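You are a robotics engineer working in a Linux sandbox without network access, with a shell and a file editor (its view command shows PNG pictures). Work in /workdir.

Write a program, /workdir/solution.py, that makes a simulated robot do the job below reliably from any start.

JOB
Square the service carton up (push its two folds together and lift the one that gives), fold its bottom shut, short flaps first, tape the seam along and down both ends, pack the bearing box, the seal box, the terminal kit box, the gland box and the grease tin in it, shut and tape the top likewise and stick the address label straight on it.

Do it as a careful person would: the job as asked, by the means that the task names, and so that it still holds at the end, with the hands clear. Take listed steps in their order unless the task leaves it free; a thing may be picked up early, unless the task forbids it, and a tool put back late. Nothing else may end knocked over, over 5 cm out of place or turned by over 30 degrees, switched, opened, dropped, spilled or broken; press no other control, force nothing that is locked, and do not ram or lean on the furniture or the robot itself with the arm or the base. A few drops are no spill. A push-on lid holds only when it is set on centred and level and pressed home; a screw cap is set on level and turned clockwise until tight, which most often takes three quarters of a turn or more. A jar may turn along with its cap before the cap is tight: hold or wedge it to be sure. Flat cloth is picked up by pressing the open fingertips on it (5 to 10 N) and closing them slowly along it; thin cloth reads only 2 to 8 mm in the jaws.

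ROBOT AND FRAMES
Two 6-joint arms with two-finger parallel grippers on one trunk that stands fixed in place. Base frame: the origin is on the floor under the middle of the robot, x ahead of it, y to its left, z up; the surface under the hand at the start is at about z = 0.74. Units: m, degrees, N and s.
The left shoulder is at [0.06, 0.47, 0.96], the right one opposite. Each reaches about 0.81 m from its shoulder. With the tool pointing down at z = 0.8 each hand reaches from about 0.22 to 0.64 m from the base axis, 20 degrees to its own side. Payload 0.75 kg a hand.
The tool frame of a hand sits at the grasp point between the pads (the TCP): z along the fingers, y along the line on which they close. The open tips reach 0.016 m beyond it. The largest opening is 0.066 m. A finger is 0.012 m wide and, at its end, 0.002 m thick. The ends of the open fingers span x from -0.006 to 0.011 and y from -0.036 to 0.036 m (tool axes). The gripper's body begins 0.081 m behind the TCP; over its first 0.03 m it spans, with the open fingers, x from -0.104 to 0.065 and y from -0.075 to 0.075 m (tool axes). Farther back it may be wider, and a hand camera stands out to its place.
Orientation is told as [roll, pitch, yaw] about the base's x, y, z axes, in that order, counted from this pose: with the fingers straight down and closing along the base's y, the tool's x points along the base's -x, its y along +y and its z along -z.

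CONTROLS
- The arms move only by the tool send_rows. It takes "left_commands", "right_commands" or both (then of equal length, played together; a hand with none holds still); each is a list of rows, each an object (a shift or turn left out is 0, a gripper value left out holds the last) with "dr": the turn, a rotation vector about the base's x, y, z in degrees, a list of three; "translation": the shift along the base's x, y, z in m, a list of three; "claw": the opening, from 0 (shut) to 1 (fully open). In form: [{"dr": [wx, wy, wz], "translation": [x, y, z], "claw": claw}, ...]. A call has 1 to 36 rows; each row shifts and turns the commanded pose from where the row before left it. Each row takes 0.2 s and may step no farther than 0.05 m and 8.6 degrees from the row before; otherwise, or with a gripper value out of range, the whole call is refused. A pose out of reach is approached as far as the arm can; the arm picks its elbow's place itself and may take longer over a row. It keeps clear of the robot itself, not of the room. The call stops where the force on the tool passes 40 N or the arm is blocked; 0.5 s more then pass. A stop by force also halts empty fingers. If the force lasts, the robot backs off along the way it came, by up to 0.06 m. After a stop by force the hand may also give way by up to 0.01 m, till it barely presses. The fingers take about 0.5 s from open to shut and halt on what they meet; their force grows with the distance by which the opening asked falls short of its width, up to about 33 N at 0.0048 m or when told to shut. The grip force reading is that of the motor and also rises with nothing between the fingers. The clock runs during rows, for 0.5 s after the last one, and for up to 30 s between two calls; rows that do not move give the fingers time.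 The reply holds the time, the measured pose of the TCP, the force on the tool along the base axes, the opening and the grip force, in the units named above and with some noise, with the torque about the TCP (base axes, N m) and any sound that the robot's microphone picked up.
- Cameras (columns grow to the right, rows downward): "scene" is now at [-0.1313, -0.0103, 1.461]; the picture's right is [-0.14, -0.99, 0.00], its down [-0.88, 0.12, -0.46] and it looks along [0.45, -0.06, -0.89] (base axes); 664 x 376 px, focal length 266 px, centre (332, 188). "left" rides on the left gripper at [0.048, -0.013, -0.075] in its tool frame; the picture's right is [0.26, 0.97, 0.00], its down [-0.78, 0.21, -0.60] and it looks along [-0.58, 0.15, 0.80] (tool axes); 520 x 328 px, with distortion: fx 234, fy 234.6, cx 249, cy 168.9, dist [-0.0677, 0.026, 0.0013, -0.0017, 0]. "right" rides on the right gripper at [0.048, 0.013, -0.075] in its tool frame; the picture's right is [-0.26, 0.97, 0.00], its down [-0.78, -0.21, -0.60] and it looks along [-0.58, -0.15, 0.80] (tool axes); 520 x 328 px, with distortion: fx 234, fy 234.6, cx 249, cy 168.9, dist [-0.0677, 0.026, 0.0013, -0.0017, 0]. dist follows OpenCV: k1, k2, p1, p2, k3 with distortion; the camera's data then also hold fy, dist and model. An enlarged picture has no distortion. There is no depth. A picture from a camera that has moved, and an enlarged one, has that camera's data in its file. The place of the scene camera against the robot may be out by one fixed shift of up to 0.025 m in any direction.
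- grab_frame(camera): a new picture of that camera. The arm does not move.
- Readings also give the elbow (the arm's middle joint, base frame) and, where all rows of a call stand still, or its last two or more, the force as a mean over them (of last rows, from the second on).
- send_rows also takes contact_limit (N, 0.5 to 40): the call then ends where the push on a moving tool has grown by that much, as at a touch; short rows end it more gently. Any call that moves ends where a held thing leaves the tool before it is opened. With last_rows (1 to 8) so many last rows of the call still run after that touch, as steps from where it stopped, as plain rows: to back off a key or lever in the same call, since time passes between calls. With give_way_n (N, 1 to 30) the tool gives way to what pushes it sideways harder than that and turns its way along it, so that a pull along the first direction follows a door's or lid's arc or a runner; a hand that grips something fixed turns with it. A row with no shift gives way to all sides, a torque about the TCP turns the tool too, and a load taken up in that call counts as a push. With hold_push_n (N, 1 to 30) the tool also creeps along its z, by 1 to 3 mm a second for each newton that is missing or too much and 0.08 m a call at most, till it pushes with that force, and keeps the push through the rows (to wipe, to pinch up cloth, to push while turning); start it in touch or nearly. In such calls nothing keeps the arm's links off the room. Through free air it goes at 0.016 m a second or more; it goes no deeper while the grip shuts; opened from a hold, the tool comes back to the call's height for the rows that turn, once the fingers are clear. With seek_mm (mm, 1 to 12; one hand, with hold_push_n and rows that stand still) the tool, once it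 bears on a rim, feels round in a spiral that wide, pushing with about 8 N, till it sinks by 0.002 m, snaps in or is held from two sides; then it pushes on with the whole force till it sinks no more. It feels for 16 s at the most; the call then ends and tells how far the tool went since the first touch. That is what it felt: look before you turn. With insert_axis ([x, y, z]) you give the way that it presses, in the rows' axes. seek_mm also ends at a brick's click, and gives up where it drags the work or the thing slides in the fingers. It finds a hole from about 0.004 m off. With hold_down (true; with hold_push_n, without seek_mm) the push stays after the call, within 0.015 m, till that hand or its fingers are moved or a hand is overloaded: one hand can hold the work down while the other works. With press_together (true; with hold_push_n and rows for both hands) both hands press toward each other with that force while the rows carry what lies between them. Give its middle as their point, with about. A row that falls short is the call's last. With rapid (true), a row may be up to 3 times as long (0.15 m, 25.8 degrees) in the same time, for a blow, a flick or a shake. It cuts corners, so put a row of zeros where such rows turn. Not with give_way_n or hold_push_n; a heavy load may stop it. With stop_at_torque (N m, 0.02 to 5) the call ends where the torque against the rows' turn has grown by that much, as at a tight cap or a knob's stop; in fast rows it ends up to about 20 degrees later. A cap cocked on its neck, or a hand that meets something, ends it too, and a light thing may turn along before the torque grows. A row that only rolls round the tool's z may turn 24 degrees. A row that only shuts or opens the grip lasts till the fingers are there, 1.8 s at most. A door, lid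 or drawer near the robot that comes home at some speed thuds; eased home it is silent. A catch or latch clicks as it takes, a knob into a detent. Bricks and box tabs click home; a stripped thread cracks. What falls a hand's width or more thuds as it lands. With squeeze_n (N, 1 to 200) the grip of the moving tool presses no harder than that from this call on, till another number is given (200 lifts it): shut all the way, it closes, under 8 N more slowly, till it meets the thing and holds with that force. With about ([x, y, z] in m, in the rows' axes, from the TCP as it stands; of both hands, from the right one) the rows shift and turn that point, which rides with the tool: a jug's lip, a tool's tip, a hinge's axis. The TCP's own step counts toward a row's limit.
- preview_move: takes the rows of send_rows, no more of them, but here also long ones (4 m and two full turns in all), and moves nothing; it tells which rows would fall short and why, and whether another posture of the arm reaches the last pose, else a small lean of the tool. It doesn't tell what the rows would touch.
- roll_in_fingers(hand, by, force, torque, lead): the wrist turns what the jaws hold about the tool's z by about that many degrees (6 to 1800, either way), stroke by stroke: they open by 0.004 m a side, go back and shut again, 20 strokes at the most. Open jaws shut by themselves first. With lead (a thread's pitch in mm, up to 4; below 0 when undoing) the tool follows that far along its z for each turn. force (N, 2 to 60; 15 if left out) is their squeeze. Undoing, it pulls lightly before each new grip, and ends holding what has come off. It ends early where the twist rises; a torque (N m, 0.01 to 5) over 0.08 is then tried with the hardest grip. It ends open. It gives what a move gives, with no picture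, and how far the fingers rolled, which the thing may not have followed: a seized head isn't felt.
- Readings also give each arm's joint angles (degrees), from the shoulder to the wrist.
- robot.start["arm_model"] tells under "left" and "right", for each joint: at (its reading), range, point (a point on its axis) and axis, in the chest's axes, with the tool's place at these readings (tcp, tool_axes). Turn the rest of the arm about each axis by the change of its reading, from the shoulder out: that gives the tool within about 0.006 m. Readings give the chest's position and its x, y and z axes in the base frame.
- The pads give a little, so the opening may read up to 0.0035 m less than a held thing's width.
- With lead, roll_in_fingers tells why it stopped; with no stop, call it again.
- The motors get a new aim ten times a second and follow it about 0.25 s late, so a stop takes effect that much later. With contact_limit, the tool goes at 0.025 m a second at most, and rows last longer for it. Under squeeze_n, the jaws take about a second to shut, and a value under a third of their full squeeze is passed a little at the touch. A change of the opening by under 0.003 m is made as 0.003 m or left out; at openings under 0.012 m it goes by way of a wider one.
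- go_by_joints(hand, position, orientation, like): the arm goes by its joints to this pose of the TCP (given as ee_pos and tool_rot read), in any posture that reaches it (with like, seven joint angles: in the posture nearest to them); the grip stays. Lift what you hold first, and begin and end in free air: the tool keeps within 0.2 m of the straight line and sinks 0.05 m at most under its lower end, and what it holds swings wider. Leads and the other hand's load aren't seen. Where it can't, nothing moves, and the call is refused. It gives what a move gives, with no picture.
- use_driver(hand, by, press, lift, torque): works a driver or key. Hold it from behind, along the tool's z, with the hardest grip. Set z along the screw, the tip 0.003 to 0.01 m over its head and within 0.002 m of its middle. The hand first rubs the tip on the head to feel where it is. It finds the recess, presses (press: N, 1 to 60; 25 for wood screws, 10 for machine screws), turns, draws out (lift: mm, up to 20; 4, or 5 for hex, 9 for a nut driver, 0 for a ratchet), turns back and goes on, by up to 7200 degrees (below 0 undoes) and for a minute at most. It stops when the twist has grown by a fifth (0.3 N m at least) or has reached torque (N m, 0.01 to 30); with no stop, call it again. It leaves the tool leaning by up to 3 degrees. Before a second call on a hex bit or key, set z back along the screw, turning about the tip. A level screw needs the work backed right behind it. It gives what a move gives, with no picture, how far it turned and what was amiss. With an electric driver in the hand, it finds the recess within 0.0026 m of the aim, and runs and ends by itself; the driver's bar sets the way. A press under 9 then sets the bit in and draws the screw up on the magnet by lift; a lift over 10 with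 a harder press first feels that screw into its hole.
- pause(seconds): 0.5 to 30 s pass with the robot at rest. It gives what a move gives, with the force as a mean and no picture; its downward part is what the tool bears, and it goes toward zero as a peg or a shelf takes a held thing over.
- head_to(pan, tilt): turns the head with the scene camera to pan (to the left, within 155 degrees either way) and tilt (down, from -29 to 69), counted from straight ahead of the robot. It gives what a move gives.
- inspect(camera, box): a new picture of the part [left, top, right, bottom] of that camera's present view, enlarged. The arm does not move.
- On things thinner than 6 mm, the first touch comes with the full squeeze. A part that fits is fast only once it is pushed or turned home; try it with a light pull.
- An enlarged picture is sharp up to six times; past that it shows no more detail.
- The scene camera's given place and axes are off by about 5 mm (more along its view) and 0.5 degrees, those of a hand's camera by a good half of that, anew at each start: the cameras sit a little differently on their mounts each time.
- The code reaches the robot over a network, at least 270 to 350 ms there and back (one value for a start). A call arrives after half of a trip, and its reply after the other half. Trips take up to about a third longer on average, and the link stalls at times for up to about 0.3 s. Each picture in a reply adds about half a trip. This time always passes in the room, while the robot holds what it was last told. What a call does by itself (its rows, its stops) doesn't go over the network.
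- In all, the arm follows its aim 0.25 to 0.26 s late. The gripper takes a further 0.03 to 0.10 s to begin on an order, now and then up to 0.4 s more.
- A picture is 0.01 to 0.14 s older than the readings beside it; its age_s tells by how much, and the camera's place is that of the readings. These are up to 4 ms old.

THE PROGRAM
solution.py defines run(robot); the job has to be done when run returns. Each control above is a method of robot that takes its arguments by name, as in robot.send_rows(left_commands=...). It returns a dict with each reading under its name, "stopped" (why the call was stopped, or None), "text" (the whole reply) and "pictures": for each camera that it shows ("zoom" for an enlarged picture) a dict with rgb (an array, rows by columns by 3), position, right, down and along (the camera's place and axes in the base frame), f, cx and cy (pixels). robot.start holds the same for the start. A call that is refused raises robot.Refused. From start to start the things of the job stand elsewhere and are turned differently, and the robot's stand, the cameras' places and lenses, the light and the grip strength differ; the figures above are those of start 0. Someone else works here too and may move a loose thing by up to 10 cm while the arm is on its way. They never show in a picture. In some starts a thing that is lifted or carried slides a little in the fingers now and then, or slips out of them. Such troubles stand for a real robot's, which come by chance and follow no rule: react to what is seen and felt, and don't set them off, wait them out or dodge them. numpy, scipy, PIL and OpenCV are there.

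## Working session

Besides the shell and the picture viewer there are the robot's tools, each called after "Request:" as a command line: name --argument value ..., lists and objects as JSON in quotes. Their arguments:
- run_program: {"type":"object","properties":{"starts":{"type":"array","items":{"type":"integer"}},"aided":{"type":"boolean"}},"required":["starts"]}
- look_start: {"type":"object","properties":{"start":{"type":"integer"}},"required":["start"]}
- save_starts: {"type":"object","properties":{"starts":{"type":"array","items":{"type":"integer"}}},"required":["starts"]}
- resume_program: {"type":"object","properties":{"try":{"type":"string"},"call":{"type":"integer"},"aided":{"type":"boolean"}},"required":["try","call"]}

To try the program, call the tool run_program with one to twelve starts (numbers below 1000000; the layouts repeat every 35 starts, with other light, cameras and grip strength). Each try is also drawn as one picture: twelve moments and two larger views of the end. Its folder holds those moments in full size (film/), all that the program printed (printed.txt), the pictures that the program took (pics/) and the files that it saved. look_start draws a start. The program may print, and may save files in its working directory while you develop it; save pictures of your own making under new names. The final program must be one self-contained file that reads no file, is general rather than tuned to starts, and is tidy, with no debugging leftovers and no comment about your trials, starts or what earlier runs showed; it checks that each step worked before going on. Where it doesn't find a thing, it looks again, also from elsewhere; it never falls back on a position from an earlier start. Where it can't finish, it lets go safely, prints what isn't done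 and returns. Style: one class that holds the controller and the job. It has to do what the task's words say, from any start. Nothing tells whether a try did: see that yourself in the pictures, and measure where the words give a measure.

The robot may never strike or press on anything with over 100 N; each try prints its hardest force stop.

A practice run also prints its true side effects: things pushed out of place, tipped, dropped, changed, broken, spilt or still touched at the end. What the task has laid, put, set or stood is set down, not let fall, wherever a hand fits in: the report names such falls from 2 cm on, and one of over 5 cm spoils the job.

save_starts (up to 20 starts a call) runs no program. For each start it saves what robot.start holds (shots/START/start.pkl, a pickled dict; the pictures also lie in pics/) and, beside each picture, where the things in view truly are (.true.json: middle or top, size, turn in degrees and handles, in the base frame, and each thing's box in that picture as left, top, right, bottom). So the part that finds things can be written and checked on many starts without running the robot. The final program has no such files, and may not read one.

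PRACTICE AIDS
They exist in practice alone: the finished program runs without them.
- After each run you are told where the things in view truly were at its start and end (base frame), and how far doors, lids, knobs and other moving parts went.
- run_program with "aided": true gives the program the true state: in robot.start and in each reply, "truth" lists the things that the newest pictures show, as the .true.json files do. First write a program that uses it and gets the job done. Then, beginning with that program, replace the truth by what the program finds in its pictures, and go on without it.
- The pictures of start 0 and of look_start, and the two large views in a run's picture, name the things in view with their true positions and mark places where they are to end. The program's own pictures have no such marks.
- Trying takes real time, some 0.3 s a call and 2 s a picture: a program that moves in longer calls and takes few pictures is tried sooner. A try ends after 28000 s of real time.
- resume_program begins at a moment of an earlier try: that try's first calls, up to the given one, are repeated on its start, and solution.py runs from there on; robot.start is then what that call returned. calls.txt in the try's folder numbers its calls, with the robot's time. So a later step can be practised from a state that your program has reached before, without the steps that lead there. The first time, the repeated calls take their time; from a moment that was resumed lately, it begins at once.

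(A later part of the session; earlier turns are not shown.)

```bash
cd /workdir && cat src/00_head.py
```

```text
"""Erects, packs, tapes and labels the service carton.

Lengths are in metres, angles in degrees. A pose is (position, rotation matrix) in the base frame; a waypoint
adds the wrench that the hand is to exert there. A place is (x, y, yaw) on the bench. A shape is a list of convex
parts, each given by its corners. The carton's axes are u (along the seam), w (across it) and up.
"""
import re
from collections import namedtuple
from itertools import product

import cv2
import numpy as np
from scipy.ndimage import gaussian_filter1d
from scipy.optimize import minimize
from scipy.spatial.transform import Rotation


def vec(*values):
    return np.array(values[0] if len(values) == 1 else values, float)


X, Y, Z = np.eye(3)
ZERO = np.zeros(3)
DOWN = np.diag([-1., 1., -1.])
LEFT, RIGHT = HANDS = ('left', 'right')
SIDE = {LEFT: 1, RIGHT: -1}
BENCH = 0.74

JOINT_LOW = vec(-175, -104, 2, -175, -105, -175)
JOINT_HIGH = vec(175, 70, 178, 175, 126, 175)
STIFFNESS = vec(78, 180, 180, 50, 50, 10)           # N m per radian
UPPER_ARM, FOREARM, HAND_LENGTH = vec(.06, 0, .3), .3, .1998
EASY_REACH = .565                                   # farther from the shoulder the force reading is unusable
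OPENING = .066
TIP = vec(0, 0, .016)
HULL = vec([(x, y * s, z) for s in (-1, 1) for x, y, z in (
    (0, .036, .016), (.022, .075, -.072), (-.022, .075, -.072), (.022, .075, -.1), (-.022, .075, -.1),
    (.065, .027, -.065), (.065, .027, -.092), (-.115, .022, -.1), (-.115, .022, -.145),
    (.04, .04, -.22), (-.04, .04, -.22))])
CAMERA_EYE = {hand: vec(.048, -.013 * SIDE[hand], -.075) for hand in HANDS}

# How far things may be from where they read. An arm's rows: six joints, its camera's shift and turn, its foot's.
ARM_DOUBT = vec([1, .6, .6], [3, 3, 3], [.003] * 3, [.35] * 3, [.004] * 3, [.4, .4, .01])
SCENE_DOUBT = vec([.015] * 3, [.6] * 3)

HALF_CARTON = vec(.122, .087, 0)                    # to the middle of the walls
ON_ITS_SIDE, ON_ITS_END = vec(.124, .137, .089), vec(.089, .095, .124)      # half sizes, flaps toward the robot
FLAP, FLOOR = .086, .008
AJAR = -43                                          # where the front top flap rests while the carton is packed
RIM_ON_FLAPS, RIM_ON_BOTTOM = .187, .104            # height of the long flaps' creases
SITE = vec(.35, -.04, -28)                          # where both hands reach the carton best
SWEEP = .17                                         # the room that it needs there to be turned
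PUSHING_PAD = vec(0, -.02, .016)                    # on the right hand, as it squares the carton up

WARM = vec(1, 0, -1)


def unit(v):
    return v / np.linalg.norm(v, axis=-1, keepdims=True)


def cos_sin(angle):
    return np.cos(np.radians(angle)), np.sin(np.radians(angle))


def bearing(v):
    return np.degrees(np.arctan2(v[1], v[0]))


def wrap(angle, period=360):
    return (angle + period / 2) % period - period / 2


def spin(rotation_vector):
    return cv2.Rodrigues(np.radians(rotation_vector))[0]


def rotvec(matrix):
    return Rotation.from_matrix(matrix).as_rotvec(degrees=True)


def rz(angle):
    return spin(Z * angle)


def aim(heading, lean=0., roll=0.):
    """Fingers leaning from straight down toward a heading, then rolled about themselves."""
    return rz(heading) @ spin(-Y * lean) @ DOWN @ rz(roll)


def at(point, rotation, force=ZERO, offset=TIP):
    """The waypoint that has the tool's point `offset` at `point`, pushing there with `force`."""
    arm = rotation @ offset
    return point - arm, rotation, np.r_[force, np.cross(arm, force)]


def shifted(pose, by=ZERO, force=ZERO):
    return at(pose[0] + by, pose[1], force, ZERO)


def facing(hand, eye, target, roll=0.):
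    """The waypoint that has the hand's camera at `eye` and shows the target clear of the fingers."""
    sight = unit(target - eye)
    rotation = aim(bearing(sight), np.degrees(np.arccos(-sight[2])), roll) @ spin(vec(6 * SIDE[hand], 23, 0))
    return at(eye, rotation, offset=CAMERA_EYE[hand])


def blend(a, b, share):
    return (a[0] + (b[0] - a[0]) * share, spin(rotvec(b[1] @ a[1].T) * share) @ a[1],
            *(x + (y - x) * share for x, y in zip(a[2:], b[2:])))


def steps_between(a, b, shift, turn):
    return int(np.ceil(max(np.linalg.norm(b[0] - a[0]) / shift, np.linalg.norm(rotvec(b[1] @ a[1].T)) / turn) - 1e-6))


def lowest(pose):
    return pose[0][2] + (HULL @ pose[1][2]).min()


def hand_points(opening):
    """Points all over a hand, in its tool's axes."""
    fingers = [(x * min(.006 + .32 * back, .028), side * min(opening / 2 + y, .075), .016 - back)
               for back in np.arange(0, .088, .011) for y in (0, .002 + .45 * back) for x in (-1, 1) for side in (-1, 1)]
    return np.r_[fingers, block((-.022, .022), np.linspace(-.075, .075, 7), (-.072, -.1)),
                 block([.065], (-.027, 0, .027), (-.065, -.092)), block((-.06, -.09, -.115), (-.022, .022), (-.1, -.145)),
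                 block((-.04, 0, .04), (-.04, 0, .04), np.arange(-.11, -.3, -.03))]


def swept(poses, opening):
    points = hand_points(opening)
    return np.concatenate([pose[0] + points @ pose[1].T for pose in poses])


def clearance(points, obstacles):
    """The least distance from these points to any of the obstacles: blocks, each as (place, size[, corner radius])."""
    def distance(place, size, rounding=0.):
        local = (points - spot(place)) @ rz(place[2])
        beyond = np.abs(local[:, :2]) - size[:2] / 2 + rounding
        aside = np.linalg.norm(np.maximum(beyond, 0), axis=1) + np.minimum(beyond.max(1), 0) - rounding
        return np.maximum(aside, local[:, 2] - size[2]).min()

    return min(distance(*obstacle) for obstacle in obstacles)


def moved(place, x=0., y=0.):
    return place + rz(place[2]) @ vec(x, y, 0)


def shoulder(hand):
    return vec(.06, .47 * SIDE[hand], .96)


def stretch(hand, pose):
    """The wrist's distance from the shoulder."""
    return np.linalg.norm(pose[0] - pose[1][:, 2] * HAND_LENGTH - shoulder(hand))


def forward(hand, joints):
    """The tool's pose, and each joint's axis and pivot."""
    twist = -SIDE[hand] * Z
    point, rotation, hinges = shoulder(hand), np.eye(3), []
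    for angle, axis, link in zip(joints, (twist, Y, Y, twist, Y, twist),
                                 (ZERO, UPPER_ARM, Z * FOREARM, ZERO, ZERO, Z * HAND_LENGTH)):
        hinges.append((rotation @ axis, point))
        rotation = rotation @ spin(axis * angle)
        point = point + rotation @ link
    return point, rotation, hinges


def jacobian(hand, joints):
    point, _, hinges = forward(hand, joints)
    axes, pivots = map(np.array, zip(*hinges))
    return np.c_[np.cross(axes, point - pivots), axes].T


def inverse(hand, pose, wrist_bend=1):
    """Joint angles with the elbow up and the wrist bent forward (1) or back (-1); NaN out of reach."""
    wrist = pose[0] - pose[1][:, 2] * HAND_LENGTH - shoulder(hand)
    upper, crank = np.linalg.norm(UPPER_ARM), np.arctan2(UPPER_ARM[0], UPPER_ARM[2])
    cosine = (wrist @ wrist - upper ** 2 - FOREARM ** 2) / (2 * upper * FOREARM)
    if abs(cosine) > 1:
        return np.full(6, np.nan)
    bend = np.arccos(cosine)
    lift = np.degrees(np.arctan2(np.hypot(*wrist[:2]), wrist[2]) - crank
                      - np.arctan2(FOREARM * np.sin(bend), upper + FOREARM * cosine))
    waist, elbow = bearing(wrist), np.degrees(bend + crank)
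    rest = (rz(waist) @ spin(Y * (lift + elbow))).T @ pose[1]
    sign = -SIDE[hand]
    return vec(sign * waist, lift, elbow, sign * bearing(rest[:, 2] * wrist_bend),
               wrist_bend * np.degrees(np.arccos(np.clip(rest[2, 2], -1, 1))), sign * bearing(rest[2, :2] * (-1, 1) * wrist_bend))


def block(xs, ys, zs):
    return vec(list(product(xs, ys, zs)))


def drum(x, y, radius, zs):
    return vec([(x + radius * c, y + radius * s, z) for c, s in zip(*cos_sin(np.arange(0, 360, 15))) for z in zs])


FOOTPRINT = block(np.linspace(-.124, .124, 9), np.linspace(-.089, .089, 7), [0])


def spot(place, height=0.):
    return vec(place[0], place[1], BENCH + height)


def placed(shape, place):
    rotation = rz(place[2])
    return [spot(place) + part @ rotation.T for part in shape]


def flat_carton():
    """The upper faces of the folded carton, about the middle of the wall that it lies on."""
    left = [block((-.1178, .046), (-.1356, .1356), [0]), block((-.1215, .05), (-.05, .05), [0])]
    right = [block((.054, .2878), (-.137, .137), [.0117]), block((.05, .2915), (-.052, .052), [.0117])]
    return [part + np.outer(.006 + .019 * part[:, 0], Z) for part in left] + right


def swing(angle):
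    """How far the right fold has moved when the flat carton has opened by this angle."""
    c, s = cos_sin(angle)
    return vec(c - 1, 0, s - .035) * .17


def lying_carton(half, slant=0.):
    part = block((-half[0], half[0]), (-half[1], half[1]), (0, 2 * half[2]))
    return [part + np.outer(part[:, 2] * np.radians(slant), X)]


def standing_carton(rim, flaps):
    """The carton with its upper flaps (at -u, +u, -w, +w) folded in by these angles from upright."""
    shape = [block((-.124, .124), (-.089, .089), (0, rim - .002))]
    for wall, angle in zip((-X, X, -Y, Y), flaps):
        half = np.where(wall, .002, HALF_CARTON - .005)
        flap = block((-half[0], half[0]), (-half[1], half[1]), (0, FLAP))
        shape.append(flap @ spin(np.cross(wall, Z) * angle).T + crease(wall, rim))
    return shape


def crease(wall, rim):
    return wall * HALF_CARTON + Z * (rim - .004 * abs(wall[0]))


def project(view, points):
    local = (points - view['eye']) @ view['axes']
    return view['centre'] + view['focal'] * local[..., :2] / np.maximum(local[..., 2:], .02)


def sample(image, pixels):
    """The image's values at these pixels; NaN outside it."""
    grid = pixels.astype('f4').reshape(len(pixels), -1, 2)
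    values = cv2.remap(image, grid[..., 0], grid[..., 1], cv2.INTER_LINEAR, borderValue=(np.nan,) * 3)
    return values.reshape(pixels.shape[:-1] + image.shape[2:])


def silhouette(pixels, shape, size):
    """The mask of a shape whose corners show at these pixels, and the rim of each part as corner indices."""
    mask, rims, first = np.zeros(size, 'f4'), [], 0
    for part in shape:
        rims.append(first + cv2.convexHull(pixels[first:first + len(part)].astype('f4'), returnPoints=False)[:, 0])
        cv2.fillConvexPoly(mask, (pixels[rims[-1]] * 16).round().astype('i4'), 1, shift=4)
        first += len(part)
    return mask, rims


def edge_marks(view, shape, tint, reach):
    """Looks across the shape's outline, `reach` pixels to each side, for where the tint ends.

    Gives each outline point as weights of the corners, its outward normal and the edge found (NaN for none).
    """
    corners = np.concatenate(shape)
    pixels, each = project(view, corners), np.eye(len(corners))
    mask, rims = silhouette(pixels, shape, view['rgb'].shape[:2])
    weights, tangents = [], []
    for a, b in ((a, b) for rim in rims for a, b in zip(rim, np.roll(rim, -1))):
        count = min(int(np.linalg.norm(pixels[b] - pixels[a]) / 8 + .5), 40)
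        weights += [each[a] + (each[b] - each[a]) * (i + .5) / count for i in range(count)]
        tangents += [pixels[b] - pixels[a]] * count
    weights, tangents = vec(weights), unit(vec(tangents))
    points, normals = project(view, weights @ corners), tangents[:, ::-1] * (1, -1)
    outer = sample(mask, points[:, None] + normals[:, None] * vec(2.5, 5, 8)[:, None]).max(1) < .5
    weights, tangents, points, normals = (x[outer] for x in (weights, tangents, points, normals))
    if not outer.any():
        return weights, normals, points
    offsets = np.arange(-reach - 4, reach + 4.01, .5)
    colours = sample(view['rgb'], points[:, None, None] + offsets[:, None, None] * normals[:, None, None]
                     + np.arange(-2, 3)[:, None] * tangents[:, None, None]).mean(2)
    fall = np.nan_to_num(-2 * gaussian_filter1d(colours @ tint, 2, axis=1, order=1))
    light = colours.max(2)
    fall[~(np.roll(light, -7, 1) > .35 * np.roll(light, 7, 1)) & (tint.sum() == 0)] = 0     # hidden by an arm
    fall[:, :8] = fall[:, -8:] = 0
    best = np.clip(fall.argmax(1), 1, len(offsets) - 2)
    before, peak, after = (fall[np.arange(len(best)), best + i] for i in (-1, 0, 1))
    found = offsets[best] + .25 * (before - after) / np.minimum(before - 2 * peak + after, -1e-6)
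    found[(peak < 4) | (before <= 0) | (after <= 0)] = np.nan
    return weights, normals, points + found[:, None] * normals


def confirmed(view, shape, tint):
    """The share of the shape's outline that lies on an edge of the picture."""
    weights, _, edges = edge_marks(view, shape, tint, 4)
    return np.sum(np.linalg.norm(project(view, weights @ np.concatenate(shape)) - edges, axis=1) < 1.5) / max(len(edges), 1)


def fit_outline(model, guess, doubt, tint, reach):
    """Tunes the values of `model` (values -> shape, views) until the shape's outline lies on the pictures' edges."""
    def misses(change):
        shape, views = model(guess + change * doubt)
        corners = np.concatenate(shape)
        return np.concatenate([((project(view, weights @ corners) - edges) * normals).sum(1)
                               for view, (weights, normals, edges) in zip(views, marks)])

    change = np.zeros(len(guess))
    for pixels in np.r_[np.geomspace(reach, 4, 5).round(), 4]:
        shape, views = model(guess + change * doubt)
        marks = [edge_marks(view, shape, tint, pixels) for view in views]
        for scale in pixels / vec(3, 5, 7):
            miss = misses(change)
            slopes = np.nan_to_num([misses(change + step) - miss for step in np.eye(len(guess)) * .01]) / .01
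            weighted = slopes * np.nan_to_num(.25 / (scale ** 2 + miss ** 2))
            change -= np.linalg.solve(weighted @ slopes.T + np.eye(len(guess)), weighted @ np.nan_to_num(miss) + change)
    return guess + change * doubt


def tan(colours):
    """How much like card these colours are, from 0 to 1."""
    red, green, blue = np.moveaxis(colours, -1, 0)
    return np.clip((red - blue) / (red + 1e-3) * 8 - .6, 0, 1) * (green > .68 * red) * (blue > .3 * red) * (red > .6)


def hued(hue, spread, saturation):
    def likeness(colours):
        hues, saturations, _ = cv2.split(cv2.cvtColor(colours.astype('f4'), cv2.COLOR_RGB2HSV))
        return (np.abs(wrap(hues - hue)) < spread) * np.clip((saturations - saturation) * 8, 0, 1)
    return likeness


def grey(colours):
    return np.clip(2 - 8 * np.ptp(colours, axis=-1) / (colours.max(-1) + 1e-3), 0, 1)


def print_shades(item, points):
    """The shade that an item's top has at these points of it."""
    shades = np.zeros(points.shape[:-1])
    for half, low, high, shade in item.marks:
        inside = np.minimum(half * item.size[0] - np.abs(points[..., 0]),
                            (high - low) / 2 * item.size[1] - np.abs(points[..., 1] - (high + low) / 2 * item.size[1]))
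        shades += (shade - shades) * np.clip(.5 + inside / .002, 0, 1)
    return shades


def fit_print(view, item, top, doubt):
    """Tunes the values of `top` (values -> pose of the item's top) until its print lies on the picture's.

    Gives the values and the likeness, up to 1.
    """
    points = block(*(np.linspace(-.47, .47, 60) * item.size[axis] for axis in (0, 1)), [0])
    shades, image = print_shades(item, points), cv2.GaussianBlur(view['rgb'] @ item.tint.astype('f4'), (0, 0), 1)

    def cost(change):
        origin, axes = top(change * doubt)
        seen = sample(image, project(view, origin + points @ axes.T))
        shown = ~np.isnan(seen)
        return .003 * change @ change - (np.corrcoef(seen[shown], shades[shown])[0, 1] if shown.mean() > .6 else 0)

    steps = np.eye(len(doubt))
    start = min(np.r_[steps * 0, steps, -steps, steps * 2, steps * -2], key=cost)
    best = minimize(cost, start, method='Nelder-Mead', options=dict(initial_simplex=np.r_[[start], start + steps / 2], xatol=.02))
    return best.x * doubt, -best.fun


# The `marks` on an item's top show in `tint`; each is (half width, from, to, shade), in parts of the top's size.
# The fingers have to `lean` so much for the hand to fit into the carton with it.
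Item = namedtuple('Item', 'name size tint likeness marks lean', defaults=[0])
BOX_PRINT = (.35, .29, .39, .5), (.42, .04, .16, .45), (.3, -.13, -.02, .45), (.36, -.445, -.23, 1), (.27, -.41, -.27, .55)
BEARINGS = Item('bearing box', vec(.052, .052, .034), X, hued(212, 25, .2), BOX_PRINT, 16)
SEALS = Item('seal box', vec(.045, .06, .024), X, hued(140, 35, .2), BOX_PRINT, 21)
TERMINALS = Item('terminal kit box', vec(.05, .078, .036), Y, grey, BOX_PRINT, 21)
GLANDS = Item('gland box', vec(.048, .07, .032), Z, hued(25, 20, .2), BOX_PRINT, 22)
TIN = Item('grease tin', vec(.051, .051, .037), vec(.4, .4, -1), hued(55, 20, .12), [(.33, -.3, .3, 1)], 36)
GOODS = {LEFT: [BEARINGS, SEALS, TERMINALS, GLANDS], RIGHT: [TIN]}
FEEDER = vec(.12, .14, .075)                        # with the label that overhangs it
LABEL = Item('address label', vec(.092, .13, .075), Z, grey,
             ((.413, -.438, .438, 1), (.33, .33, .39, .7), (.3, -.07, .18, .85), (.29, -.32, -.17, .55)))
PINCH, LABEL_W = .045, -.043                        # from the label's middle to the fingertips; from the seam to it

Plan = namedtuple('Plan', 'cost line slide space')

# Degrees and metres by which a grasp differs from one straight down across an item's middle.
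Grasp = namedtuple('Grasp', 'turn lean skew roll slide')

# `outline` is told from the bench by `tint`; `patch` is the part that has the thing's own colour.
Thing = namedtuple('Thing', 'name outline tint patch likeness yaws')

# The tape gun as it lies, about its roller: x from the handle to the roller, y toward the roll.
HANDLE = block((-.294, -.165), (.022, .0425), (.016, .043))
GUN = Thing('tape gun', [drum(-.105, .06, .054, (.005, .054)), HANDLE], WARM,
            [drum(-.105, .06, .037, [.055]), HANDLE], hued(0, 13, .3), range(-60, 61, 4))
SPARE_ROLL = Thing('spare roll', [drum(0, 0, .054, (0, .048))], WARM, [drum(0, 0, .054, (0, .048))], hued(30, 15, .35), [0])
ROLLER, GUN_HEEL, GUN_CENTRE = vec(0, 0, .029), vec(.008, -.007, 0), vec(-.109, .05, .027)
ROLLER_RADIUS = .012
GUN_GRIP, GUN_HOLD = vec(-.182, .032, .027), spin(-Y * 40) @ aim(180)      # aslant, the pads bear more of its twist


def gun_rotation(yaw, pitch, roll=90):
    return rz(yaw) @ spin(Y * pitch) @ spin(X * roll)


class Trouble(Exception):
    """A step has not worked."""
```

```bash
cd /workdir && grep -n "packed" runs/105_start5/dbg.txt | cut -c1-260; ls runs/105_start5/pics | sed -n 1,200p | grep -v json | tr '\n' ' '
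```

```text
119:[558] packed bearing box [39m 36m 0] -919m 885m [393m 25m 765m 25 0]
130:[602] packed seal box [-90m -38m 0] 5.5 849m [304m -98m 760m -150 0]
149:[668] packed terminal kit box 0 0 0 [369m -65m 765m -155 6]
159:[707] packed gland box [37m -39m 0] -2.6 853m [423m -44m 764m 25 8]
171:[753] packed grease tin [-17m 37m 0] 34.4 932m [336m -4m 765m 60 6]
1000_zoom.png 1002_zoom.png 1004_zoom.png 1011_zoom.png 1012_right.png 1014_zoom.png 1016_zoom.png 1019_zoom.png 1022_zoom.png 1024_zoom.png 1026_zoom.png 1028_right.png 1032_zoom.png 1034_right.png 1038_zoom.png 1041_zoom.png 1044_zoom.png 1047_zoom.png 1050_zoom.png 1052_zoom.png 1055_zoom.png 1057_zoom.png 1059_right.png 1074_zoom.png 1075_left.png 1076_right.png 1077_zoom.png 1079_right.png 1082_zoom.png 1084_left.png 1095_zoom.png 1097_zoom.png 1101_right.png 1103_zoom.png 1113_zoom.png 1116_zoom.png 1128_zoom.png 1129_left.png 1130_right.png 1131_right.png 1132_zoom.png 224_right.png 232_zoom.png 234_zoom.png 236_zoom.png 238_zoom.png 240_zoom.png 242_zoom.png 244_zoom.png 252_zoom.png 253_left.png 254_right.png 259_zoom.png 261_zoom.png 264_zoom.png 266_zoom.png 268_zoom.png 270_zoom.png 272_zoom.png 278_zoom.png 279_left.png 280_right.png 288_zoom.png 292_zoom.png 300_zoom.png 305_zoom.png 309_zoom.png 310_left.png 311_right.png 322_zoom.png 324_right.png 326_right.png 328_right.png 331_scene.png 332_zoom.png 334_right.png 340_zoom.png 347_right.png 350_right.png 354_zoom.png 357_zoom.png 360_zoom.png 363_zoom.png 366_zoom.png 369_right.png 373_zoom.png 376_zoom.png 379_zoom.png 381_zoom.png 384_zoom.png 390_zoom.png 391_right.png 394_zoom.png 396_zoom.png 398_zoom.png 400_zoom.png 402_zoom.png 404_zoom.png 406_right.png 410_zoom.png 
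```

```bash
cd /workdir && ls runs/105_start5/pics | grep -E "^(5[4-9][0-9]|6[0-9][0-9]|7[0-6][0-9])_left.png" | tr '\n' ' '; grep -n "grab_frame" runs/105_start5/calls.txt | sed -n 1,200p | awk -F'[: ]+' '$2>540 && $2<760' | cut -c1-100; cat dev/mont.py
```

```text
549_left.png 570_left.png 573_left.png 583_left.png 585_left.png 610_left.png 615_left.png 619_left.png 629_left.png 631_left.png 656_left.png 661_left.png 689_left.png 692_left.png 702_left.png 704_left.png 723_left.png 729_left.png 732_left.png 741_left.png 743_left.png 763_left.png 558:558 1054.3 s grab_frame
563:563 1069.7 s grab_frame
566:566 1075.8 s grab_frame
576:576 1089.8 s grab_frame
578:578 1094.5 s grab_frame
602:602 1134.2 s grab_frame
607:607 1153.5 s grab_frame
634:634 1200.8 s grab_frame
637:637 1206.9 s grab_frame
647:647 1221.2 s grab_frame
649:649 1226.1 s grab_frame
668:668 1254.6 s grab_frame
673:673 1264.2 s grab_frame
676:676 1271.5 s grab_frame
685:685 1284.5 s grab_frame
687:687 1289.0 s grab_frame
707:707 1319.1 s grab_frame
714:714 1332.8 s grab_frame
718:718 1338.0 s grab_frame
719:719 1338.5 s grab_frame
722:722 1346.9 s grab_frame
732:732 1361.0 s grab_frame
734:734 1369.5 s grab_frame
753:753 1400.7 s grab_frame
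756:756 1405.2 s grab_frame
757:757 1405.7 s grab_frame
"mont.py cols files...: montage -> dev/v.png"
import sys,cv2,numpy as np
c=int(sys.argv[1]); ims=[]
for f in sys.argv[2:]:
    im=cv2.imread(f); h=300; im=cv2.resize(im,(1500//c,int(im.shape[0]*1500/c/im.shape[1]))); cv2.putText(im,f.replace('runs/','')[:34],(4,16),0,.5,(0,255,255),2); ims.append(im)
H=max(i.shape[0] for i in ims); ims=[np.pad(i,((0,H-i.shape[0]),(0,0),(0,0))) for i in ims]
while len(ims)%c: ims.append(ims[0]*0)
cv2.imwrite('/workdir/dev/v.png',np.vstack([np.hstack(ims[i:i+c]) for i in range(0,len(ims),c)]))
```

```bash
cd /workdir && ls runs/105_start5/pics | grep -E "_left.png" | sort -n | tr '\n' ' ' | cut -c1-600; python3 dev/mont.py 3 $(for n in 570 610 615 656 661 689 692 723 763; do echo runs/105_start5/pics/${n}_left.png; done)
```

```text
253_left.png 279_left.png 310_left.png 455_left.png 489_left.png 513_left.png 549_left.png 570_left.png 573_left.png 583_left.png 585_left.png 610_left.png 615_left.png 619_left.png 629_left.png 631_left.png 656_left.png 661_left.png 689_left.png 692_left.png 702_left.png 704_left.png 723_left.png 729_left.png 732_left.png 741_left.png 743_left.png 763_left.png 775_left.png 810_left.png 814_left.png 837_left.png 877_left.png 898_left.png 936_left.png 1075_left.png 1084_left.png 1129_left.png 
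```

View /workdir/dev/v.png

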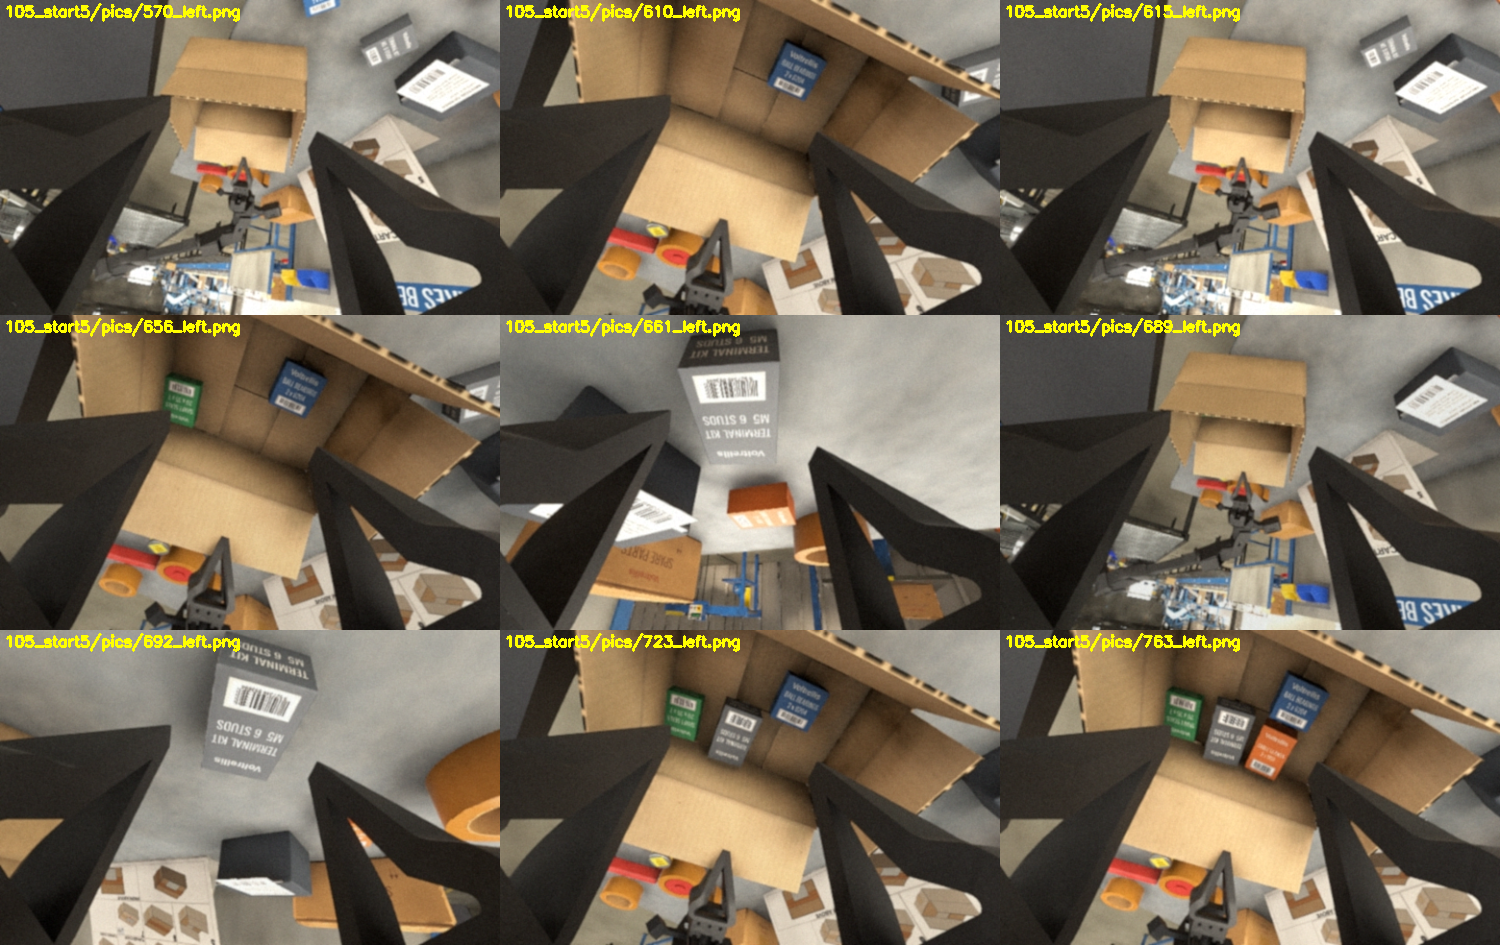

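```bash
cd /workdir && cat src/90_run.py src/60_close.py src/70_label.py; cat dev/final.py; cat dev/inside.py | head -40
```

```text
    # ---- The job ----

    def withdraw(self, hand):
        """Opens a hand, after putting back the gun if it has it, and brings it up to its lookout."""
        self.trim[hand], self.working_point[hand] = np.zeros(6), ZERO
        if self.load[hand][0] > 3 and self.opening(hand) > .01:
            self.move(right=self.above(hand, self.goal[hand]))
            self.put_gun_back()
        self.load[hand] = 0, ZERO
        self.goal[hand] = shifted(self.pose(hand))
        self.grip(min(1, self.opening(hand) / OPENING + .2), hand)
        self.shift(**{hand: -self.goal[hand][1] @ Z * .03}, speed=.06)
        self.move(**{hand: self.above(hand, self.goal[hand], max(.97, BENCH + self.bulk()[1][2] + .02))}, speed=.1)
        if self.bend[hand] < 0:
            self.flip_wrist(hand)
        self.park(hand)

    def recover(self):
        for hand in HANDS:
            self.withdraw(hand)
        if self.carton is not None:
            self.find_again()

    def steps(self):
        """What is to be done, and the actions for it, which are begun anew if one of them does not work."""
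        taping = self.hold_flaps, self.take_gun, self.tape_seam, self.put_gun_back, self.check_tape
        return [('find the carton', self.calibrate),
                ('square the carton up', self.make_room, self.square_up),
                ('stand it bottom up', self.make_room, self.stand_up),
                ('fold the short bottom flaps', self.fold_short_bottom_flaps),
                ('turn it lengthwise', self.turn_lengthwise),
                ('fold the long bottom flaps', self.fold_long_flaps),
                ('tape the bottom', *taping),
                ('lay the carton on its end', self.lay_on_end),
                ('stand it on its bottom', self.stand_on_bottom),
                ('open it', self.open_front_flap),
                ('pack the bearing box', self.pack_bearings),
                ('pack the seal box', self.pack_seals),
                ('pack the terminal kit box', self.pack_terminals),
                ('pack the gland box', self.pack_glands),
                ('pack the grease tin', self.pack_tin),
                ('bend the front flap up again', self.close_front_flap),
                ('fold the short top flaps', self.fold_short_top_flaps),
                ('turn the carton back', self.turn_back),
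                ('fold the long top flaps', self.fold_long_flaps),
                ('tape the top', *taping),
                ('stick the label on', self.take_label, self.stick_label)]

    def attempt(self, task, *actions):
        """Tells whether the actions have worked. A picture that cannot be fitted at all ends them like any other trouble."""
        try:
            for action in actions:
                action()
        except (Trouble, ValueError, StopIteration, cv2.error) as trouble:
            print(f'Trying to {task}: {trouble}.')
            return False
        return True

    def work(self):
        steps = self.steps()
        for done, (task, *actions) in enumerate(steps):
            if not (self.attempt(task, *actions) or any(self.attempt(task, self.recover, *actions) for _ in range(3))):
                for hand in HANDS:
                    self.attempt('let go', lambda: self.withdraw(hand))
                print('Not done:', '; '.join(step[0] for step in steps[done:]))
                return
        print('The carton is packed, taped and labelled.')

    # ---- Closing and labelling ----

    def close_front_flap(self):
        """Turns the carton to where both hands reach its short flaps, and bends the front flap upright again."""
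        self.find_standing(0, (AJAR, 0), 8)
        self.take_long_flaps()
        self.slide_to(vec(max(.355, self.edge + .065), self.site[1] + .01, -60))
        self.bend_front_flap((10, 20), 2)
        self.leave_long_flaps()
        self.find_standing(0, 0, 6)

    def fold_short_top_flaps(self):
        self.fold_short_flaps(146)
        self.find_standing(90, 0, 5)

    def turn_back(self):
        self.take_long_flaps()
        self.slide_to(self.taping_place())
        self.leave_long_flaps()
        self.find_standing(90, 0, 5)

    def by_label(self, point, yaw, lean, skew):
        """The left hand's waypoint that has the label's near end between its fingertips, the label pointing along `yaw`."""
        rotation = aim(yaw, lean, -90)
        return at(point, spin(rotation[:, 1] * skew) @ rotation)

    def label_grasp(self, place):
        """The lean and skew that have room at the feeder and can also lay the label on the carton."""
        options = [(-1, None)]
        for lean, skew in product((70, 60, 80, 50), range(-45, 46, 15)):
            way = [self.by_label(spot(moved(place, y=y), FEEDER[2] + up), place[2] + 90, lean, skew)
                   for y, up in ((-.075, 0), (-PINCH, 0), (-.09, .08), (-.015, .12))]
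            way += [self.by_label(spot(moved(self.carton, -PINCH, LABEL_W), up), self.carton[2], laying, skew)
                    for up, laying in ((.2, 70), (.11, 50))]
            if all(self.reachable(LEFT, pose) for pose in way):
                cloud = swept(way[:2], .035)
                room = min(clearance(cloud, self.in_the_way(LABEL)), cloud[:, 2].min() - BENCH, .015)
                options.append((room - (abs(lean - 68) + abs(skew)) / 10000, (lean, skew)))
        self.log('label grasp', *max(options))  #dev
        if max(options)[0] < -.005:
            raise Trouble('there is no room to take the label')
        return max(options)[1]

    def take_label(self):
        """Pinches the end that overhangs the feeder, and peels the label off."""
        def pinch(y, up=0.):
            return self.by_label(spot(moved(place, y=y), FEEDER[2] + .001 + up), place[2] + 90, lean, self.label_skew)

        self.survey(LEFT, [LABEL])
        place = self.places[LABEL.name]
        self.travel(facing(LEFT, spot(place + (vec(.2, .4, 0) - place) * .3, .25), spot(place, FEEDER[2])), rest=3)
        place, match = self.locate_print(self.look(LEFT), LABEL, place)
        self.log('label', place, match, self.thing(LABEL.name))  #dev
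        if match < .75:
            raise Trouble('the label is not where it was')
        self.flip_wrist(LEFT)
        lean, self.label_skew = self.label_grasp(place)
        self.working_point[LEFT] = TIP
        self.travel(pinch(-.09, .08), claw=.5)
        self.move(pinch(-.075))
        self.settle(LEFT)
        self.move(pinch(-PINCH), speed=.04)
        self.settle(LEFT)
        self.grip(0, LEFT)
        self.note('pinched', self.thing(LABEL.name), at=spot(place, .08), radius=.1)  #dev
        self.move([pinch(.027 - PINCH, .063), pinch(.027 - PINCH, .12)], speed=.03)
        self.note('peeled', self.thing(LABEL.name), at=spot(place, .15), radius=.12)  #dev

    def stick_label(self):
        """The left hand lays it down from its far end, and the right one presses it on all over."""
        def holding(u, up, lean):
            return self.by_label(spot(moved(self.carton, u - PINCH, w), self.rim + .002 + up), self.carton[2] + turn,
                                 lean, self.label_skew)

        def pressing(u, across, up=0.):
            return self.on_carton(vec(u, LABEL_W + across, self.rim + .002 + up), aim(90, 20, 90), -Z * 5 * (up == 0))

        def dab(*us):
            self.move(right=[pressing(u, across * (-1) ** i, up) for i, u in enumerate(us)
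                             for across in (-.028, -.01, .01, .028) for up in (.012, 0, 0, .012)], speed=.04, rows=2)

        w, turn = LABEL_W, 0
        middle = spot(moved(self.carton, 0, w), self.rim + .06)
        self.travel(holding(.014, .085, 70), facing(RIGHT, middle + rz(self.carton[2]) @ vec(.03, -.13, .14), middle), rest=3)
        self.settle(LEFT)
        view, (point, rotation) = self.look(RIGHT), self.pose(LEFT)

        def hanging(values):
            axes = rz(self.carton[2]) @ spin(Y * (40 + values[3])) @ spin(vec(values[4], 0, 0)) @ rz(values[5] - 90)
            return point + rotation @ TIP + values[:3] + axes @ Y * PINCH, axes

        values, match = fit_print(view, LABEL, hanging, vec(.004, .004, .004, 8, 4, 4))
        self.log('hanging', values, match, self.thing(LABEL.name), hanging(values)[0])  #dev
        if match < .45:
            raise Trouble('the label is not in the fingers')
        if abs(values[5]) > 4:
            turn, w = -values[5], w - values[:3] @ rz(self.carton[2]) @ Y - PINCH * np.radians(-values[5])
        self.move([holding(.014, .05, 70), holding(.004, .025, 60), holding(0, .009, 50)], speed=.025)
        self.note('laid', self.thing(LABEL.name), radius=.12)  #dev
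        self.travel(right=pressing(.047, 0, .04), claw=0)
        self.move(right=pressing(.047, 0, .012))
        self.settle(RIGHT)
        dab(.047, .028)
        self.move(right=[pressing(.028, 0, .012), pressing(.028, 0)], speed=.04, rows=2)
        self.note('rubbed', self.thing(LABEL.name), radius=.12)  #dev
        self.grip(.2, LEFT)
        self.move([holding(-.03, .011, 50), holding(-.06, .03, 50)], speed=.02)
        self.note('left', self.thing(LABEL.name), radius=.12)  #dev
        self.move(holding(-.06, .1, 50))
        self.flip_wrist(LEFT)
        self.move(right=pressing(.028, 0, .012), speed=.04)
        dab(.01, -.01, -.028, -.047)
        self.shift(right=Z * .06)
        self.find_standing(90, 90, 3)
        place, match = self.locate_print(self.look(RIGHT), LABEL._replace(size=LABEL.size * (1, 1, 0) + Z * (self.rim + .002)),
                                         moved(self.carton, 0, LABEL_W) - Z * 90)
        self.note('stuck', place, match, self.thing(LABEL.name), radius=.12)  #dev
        if match < .7 or abs(wrap(place[2] - self.carton[2], 90)) > 8:
            raise Trouble('the label does not lie flat and straight')
"final.py: writes the self-contained solution.py"
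import glob,re
s=''.join(open(f).read() for f in sorted(glob.glob('/workdir/src/*.py')))
s='\n'.join(l for l in s.split('\n') if not l.endswith('#dev')).rstrip()+'\n\n\ndef run(robot):\n    Packer(robot).work()\n'
compile(s,'solution.py','exec'); assert not re.search(r'self\.(log|note|drawn|roller|seen|thing)\(',s)
open('/workdir/solution.py','w').write(s); open('/workdir/dev/final_solution.py','w').write(s); print(s.count('\n'),'lines')
"inside.py try: true places of the packed items in the carton's axes (mm), at the start of close_front_flap"
import sys,glob,pickle,re; sys.path.insert(0,'/workdir/dev')
from job import *
for d in sorted(glob.glob(f'/workdir/runs/{sys.argv[1]}*/check.pkl')):
    ck=pickle.load(open(d,'rb'))
    for k in map(int,sys.argv[2:] or [21]):
      if k not in ck: continue
      T=pickle.loads(ck[k])[2]; a,b=vec(T['c']['centre']),vec(T['c back wall']['centre']); yaw=T['c']['yaw']+180; c=(a+b)/2
      print(d.split('/')[-2],k,*[f"{i.name[:5]} {((vec(T[i.name]['centre'])-c)@rz(yaw)*1e3)[:2].round()} z{T[i.name]['centre'][2]:.3f} {wrap(T[i.name]['yaw']-yaw,90):.0f};" for i in GOODS[LEFT]+[TIN]])
```

```bash
cd /workdir && cat src/10_arms.py
```

```text
class Packer:
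    def __init__(self, robot):
        self.robot = robot
        self.reading = dict(robot.start)
        self.error = {LEFT: ARM_DOUBT * 0, RIGHT: ARM_DOUBT * 0, 'scene': SCENE_DOUBT * 0}
        self.goal = {hand: shifted(self.read_pose(hand)) for hand in HANDS}
        self.command = {hand: self.read_pose(hand) for hand in HANDS}
        self.last_way = {hand: np.zeros(6) for hand in HANDS}
        self.trim = {hand: np.zeros(6) for hand in HANDS}
        self.load = {hand: (0, ZERO) for hand in HANDS}
        self.working_point = {hand: ZERO for hand in HANDS}
        self.bend = {hand: 1 for hand in HANDS}
        self.heard = ''
        self.overview = None
        self.carton, self.shape, self.rim, self.flaps, self.slant = None, flat_carton(), RIM_ON_FLAPS, None, 0
        self.edge, self.site, self.push_line, self.slide = 0, SITE, 0, 0
        self.gun_place, self.gun_in_hand = None, None
        self.places, self.packed, self.in_hand, self.label_skew = {}, [], None, 0
        self.obstacles = {'platform': (ZERO, vec(.36, 1.6, .093))}

    # ---- The arms: soft joints with friction, which read a few degrees wrong ----

    def call(self, control, **arguments):
        try:
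            reply = getattr(self.robot, control)(**arguments)
        except self.robot.Refused as refusal:
            raise Trouble(f'{control} was refused: {refusal}')
        self.reading.update(reply)
        self.heard += reply.get('heard') or ''
        return reply

    def read_pose(self, hand):
        angles = self.reading[hand + '_tool_rot']
        return vec(self.reading[hand + '_ee_pos']), Rotation.from_euler('xyz', angles, degrees=True).as_matrix() @ DOWN

    def opening(self, hand):
        return self.reading[hand + '_opening']

    def true_pose(self, hand, joints):
        error = self.error[hand]
        point, rotation, _ = forward(hand, joints + error[:2].ravel())
        tilt = spin(error[5])
        return shoulder(hand) + error[4] + tilt @ (point - shoulder(hand)), tilt @ rotation

    def pose(self, hand):
        return self.true_pose(hand, inverse(hand, self.read_pose(hand), self.bend[hand]))

    def joints(self, hand, pose):
        """What the joints read when the tool truly has this pose."""
        error = self.error[hand]
        back = spin(-error[5])
        pose = shoulder(hand) + back @ (pose[0] - shoulder(hand) - error[4]), back @ pose[1]
        return inverse(hand, pose, self.bend[hand]) - error[:2].ravel()

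    def strain(self, hand, pose, margin=8):
        """By how much a pose is too far out, or too near the end of a joint."""
        joints = self.joints(hand, pose)
        play = np.r_[joints - JOINT_LOW, JOINT_HIGH - joints, joints[4] * self.bend[hand] - 1].min()
        return max(0, stretch(hand, pose) - EASY_REACH) + np.nan_to_num(np.maximum(0, margin - play) / 100, nan=1)

    def reachable(self, hand, pose, margin=8):
        return self.strain(hand, pose, margin) == 0

    def lead(self, hand, waypoint, way):
        """The command that holds a waypoint against the arm's sag, its friction, its load and the push asked."""
        joints = self.joints(hand, waypoint)
        if not np.all((JOINT_LOW < joints) & (joints < JOINT_HIGH)):
            raise Trouble(f'the {hand} arm cannot reach {waypoint[0].round(3)}')
        rates = jacobian(hand, joints)
        lever = rates[2]
        sag = vec(0, -.15 - 2.2 * lever[1], .45, -2.6 * lever[3], -1.2 * lever[4], 0)
        friction = vec(.15, .1 + 1.15 * abs(lever[1]), .32, .18, .22, .1)
        weight, centre = self.load[hand]
        wrench = waypoint[2] + at(ZERO, waypoint[1], Z * weight, centre)[2]
        return forward(hand, joints - sag + friction * way + np.degrees(wrench @ rates / STIFFNESS) + self.trim[hand])[:2]

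    def move(self, left=None, right=None, speed=.15, turning=35, rows=1, rest=1, claw=None, sliding=1., **options):
        """Takes each hand through its waypoint or list of waypoints, in step with the other."""
        routes = {hand: route if isinstance(route, list) else [route]
                  for hand, route in zip(HANDS, (left, right)) if route is not None}
        ticks = [{hand: (self.goal[hand], self.last_way[hand]) for hand in routes}]
        for leg in range(max(map(len, routes.values()))):
            ends = {hand: (ticks[-1][hand][0], route[min(leg, len(route) - 1)]) for hand, route in routes.items()}
            count = max(rows, *(steps_between(*pair, speed * .2, turning * .2) for pair in ends.values()))
            for share in np.arange(1, count + 1) / count:
                before, after = ticks[-1], {}
                for hand, pair in ends.items():
                    waypoint = blend(*pair, share)
                    turned = self.joints(hand, waypoint) - self.joints(hand, before[hand][0])
                    way = np.clip(before[hand][1] + turned / .04, -1, 1)
                    after[hand] = waypoint, way, self.lead(hand, waypoint, way * sliding)
                ticks.append(after)
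        self.send(ticks[1:] + ticks[-1:] * rest, claw if isinstance(claw, dict) else dict.fromkeys(routes, claw), options)

    def send(self, ticks, claws, options, stops=0):
        """Plays the ticks' commands. The joints' friction can pass for a blow, most of all far out, so after a stop
        the rest is tried slowly."""
        rows, tick_of_row, last = {hand: [] for hand in ticks[0]}, [], dict(self.command)
        for index, tick in enumerate(ticks):
            parts = max(1, *(steps_between(last[hand], tick[hand][2], *((.006, 2) if stops else (.049, 8.5))) for hand in tick))
            tick_of_row += [index] * parts
            for hand, (_, _, command) in tick.items():
                rows[hand] += [{'translation': ((command[0] - last[hand][0]) / parts).tolist(),
                                'dr': (rotvec(command[1] @ last[hand][1].T) / parts).tolist(),
                                **({} if claws.get(hand) is None else {'claw': float(claws[hand])})}] * parts
                last[hand] = command
        for first in range(0, len(tick_of_row), 36):
            reply = self.call('send_rows', **{hand + '_commands': rows[hand][first:first + 36] for hand in rows}, **options)
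            stop = reply['stopped'] or 'out of reach' * ('out of reach' in reply['text'])
            if stop:
                held = {hand: (self.goal[hand], self.last_way[hand], self.command[hand]) for hand in HANDS}
                self.command = {hand: self.read_pose(hand) for hand in HANDS}
                blow = re.search(r'row (\d+) \((left|right) hand\): the force', stop)
                if blow and stops < (3 if stretch(blow[2], self.read_pose(blow[2])) > .5 else 1):
                    rest = ticks[tick_of_row[first + int(blow[1]) - 1]:]
                    return self.send([{**held, **tick} for tick in rest], claws, options, stops + 1)
                self.goal = {hand: shifted(self.pose(hand)) for hand in HANDS}
                self.trim = {hand: np.zeros(6) for hand in HANDS}
                raise Trouble(f'a move was cut short ({stop})')
        for hand, state in ticks[-1].items():
            self.goal[hand], self.last_way[hand], self.command[hand] = state

    def shift(self, left=None, right=None, **options):
        self.move(*(by if by is None else shifted(self.goal[hand], by) for hand, by in zip(HANDS, (left, right))), **options)

    def grip(self, claw, *hands, **options):
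        self.move(**{hand: self.goal[hand] for hand in hands}, claw=claw, rest=4, **options)

    def travel(self, left=None, right=None, **options):
        """Goes through free air by the joints, sinking no lower than at either end."""
        routes = {}
        ends = {hand: end for hand, end in zip(HANDS, (left, right)) if end is not None}
        spans = {hand: (self.joints(hand, self.goal[hand]), self.joints(hand, end)) for hand, end in ends.items()}
        widest = np.max([np.abs(last - first) for first, last in spans.values()])
        if np.isnan(widest):
            raise Trouble('a pose is out of reach')
        for hand, (first, last) in spans.items():
            floor = min(lowest(self.goal[hand]), lowest(ends[hand]))
            poses = [self.true_pose(hand, joints) for joints in np.linspace(first, last, int(widest / 7) + 2)[1:]]
            routes[hand] = [shifted(pose, Z * max(0, floor - lowest(pose))) for pose in poses]
            self.trim[hand] = np.zeros(6)
        self.move(**routes, speed=.22, turning=40, **options)

    def restart_arm(self, hand, pose):
        """Brings an arm, whatever its posture and last command, to a pose in free air."""
        self.trim[hand], self.last_way[hand] = np.zeros(6), np.zeros(6)
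        command = self.lead(hand, pose, 0)
        self.call('go_by_joints', hand=hand, position=command[0].tolist(), like=np.insert(self.joints(hand, pose), 2, 0).tolist(),
                  orientation=Rotation.from_matrix(command[1] @ DOWN).as_euler('xyz', degrees=True).tolist())
        self.goal[hand], self.command[hand] = pose, command

    def lag(self, hand):
        goal, pose = self.goal[hand], self.pose(hand)
        return goal[0] - pose[0] + (goal[1] - pose[1]) @ self.working_point[hand]

    def settle(self, *hands, rounds=2, along=(X, Y, Z)):
        """Trims away what is left between the hands and their goals, along some of the carton's axes."""
        axes = vec(along) @ rz(self.carton[2]).T
        for _ in range(rounds):
            lags = {hand: axes @ self.lag(hand) @ axes for hand in hands}
            lags = {hand: np.clip(lag, -.008, .008) for hand, lag in lags.items() if np.linalg.norm(lag) > .001}
            if not lags:
                return
            for hand, lag in lags.items():
                rates = jacobian(hand, self.joints(hand, self.goal[hand]))
                turn = np.r_[np.degrees(np.linalg.solve(rates[:3, :3], lag)), ZERO]
                turn[np.abs(turn) < .04] = 0
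                self.trim[hand] = self.trim[hand] + turn * np.where(self.last_way[hand] * turn < 0, .5, 1)
                self.last_way[hand] = np.where(turn, np.sign(turn), self.last_way[hand])
            self.move(**{hand: self.goal[hand] for hand in lags})

    def lower(self, *hands, by):
        """Goes down through what should be free air, and gives up if it is not."""
        for _ in range(count := int(np.ceil(by / .012))):
            self.shift(**dict.fromkeys(hands, -Z * by / count), speed=.06)
            if min(self.lag(hand)[2] for hand in hands) < -.008:
                raise Trouble('something is in the way of a hand')

    def feel(self, *hands, step=.004, most=.04, lag=.0035):
        """Steps the hands down until each is held up, and leaves them just touching. A folded arm is stiff: it steps less."""
        levers = [jacobian(hand, self.joints(hand, self.goal[hand]))[2] for hand in hands]
        step, touches = np.clip(min(9 * lever ** 2 @ (1 / STIFFNESS) for lever in levers), .002, step), {}
        for _ in range(round(most / step)):
            self.shift(**{hand: -Z * step for hand in hands if hand not in touches}, speed=.03)
            for hand in set(hands) - set(touches):
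                if (held_up := -self.lag(hand)[2]) > (.0015 if self.reading[hand + '_ft_force'][2] > 14 else lag):
                    touches[hand] = shifted(self.goal[hand], Z * held_up)
            if len(touches) == len(hands):
                return self.move(**touches, sliding=0)
        raise Trouble('nothing was felt where something should be')
```

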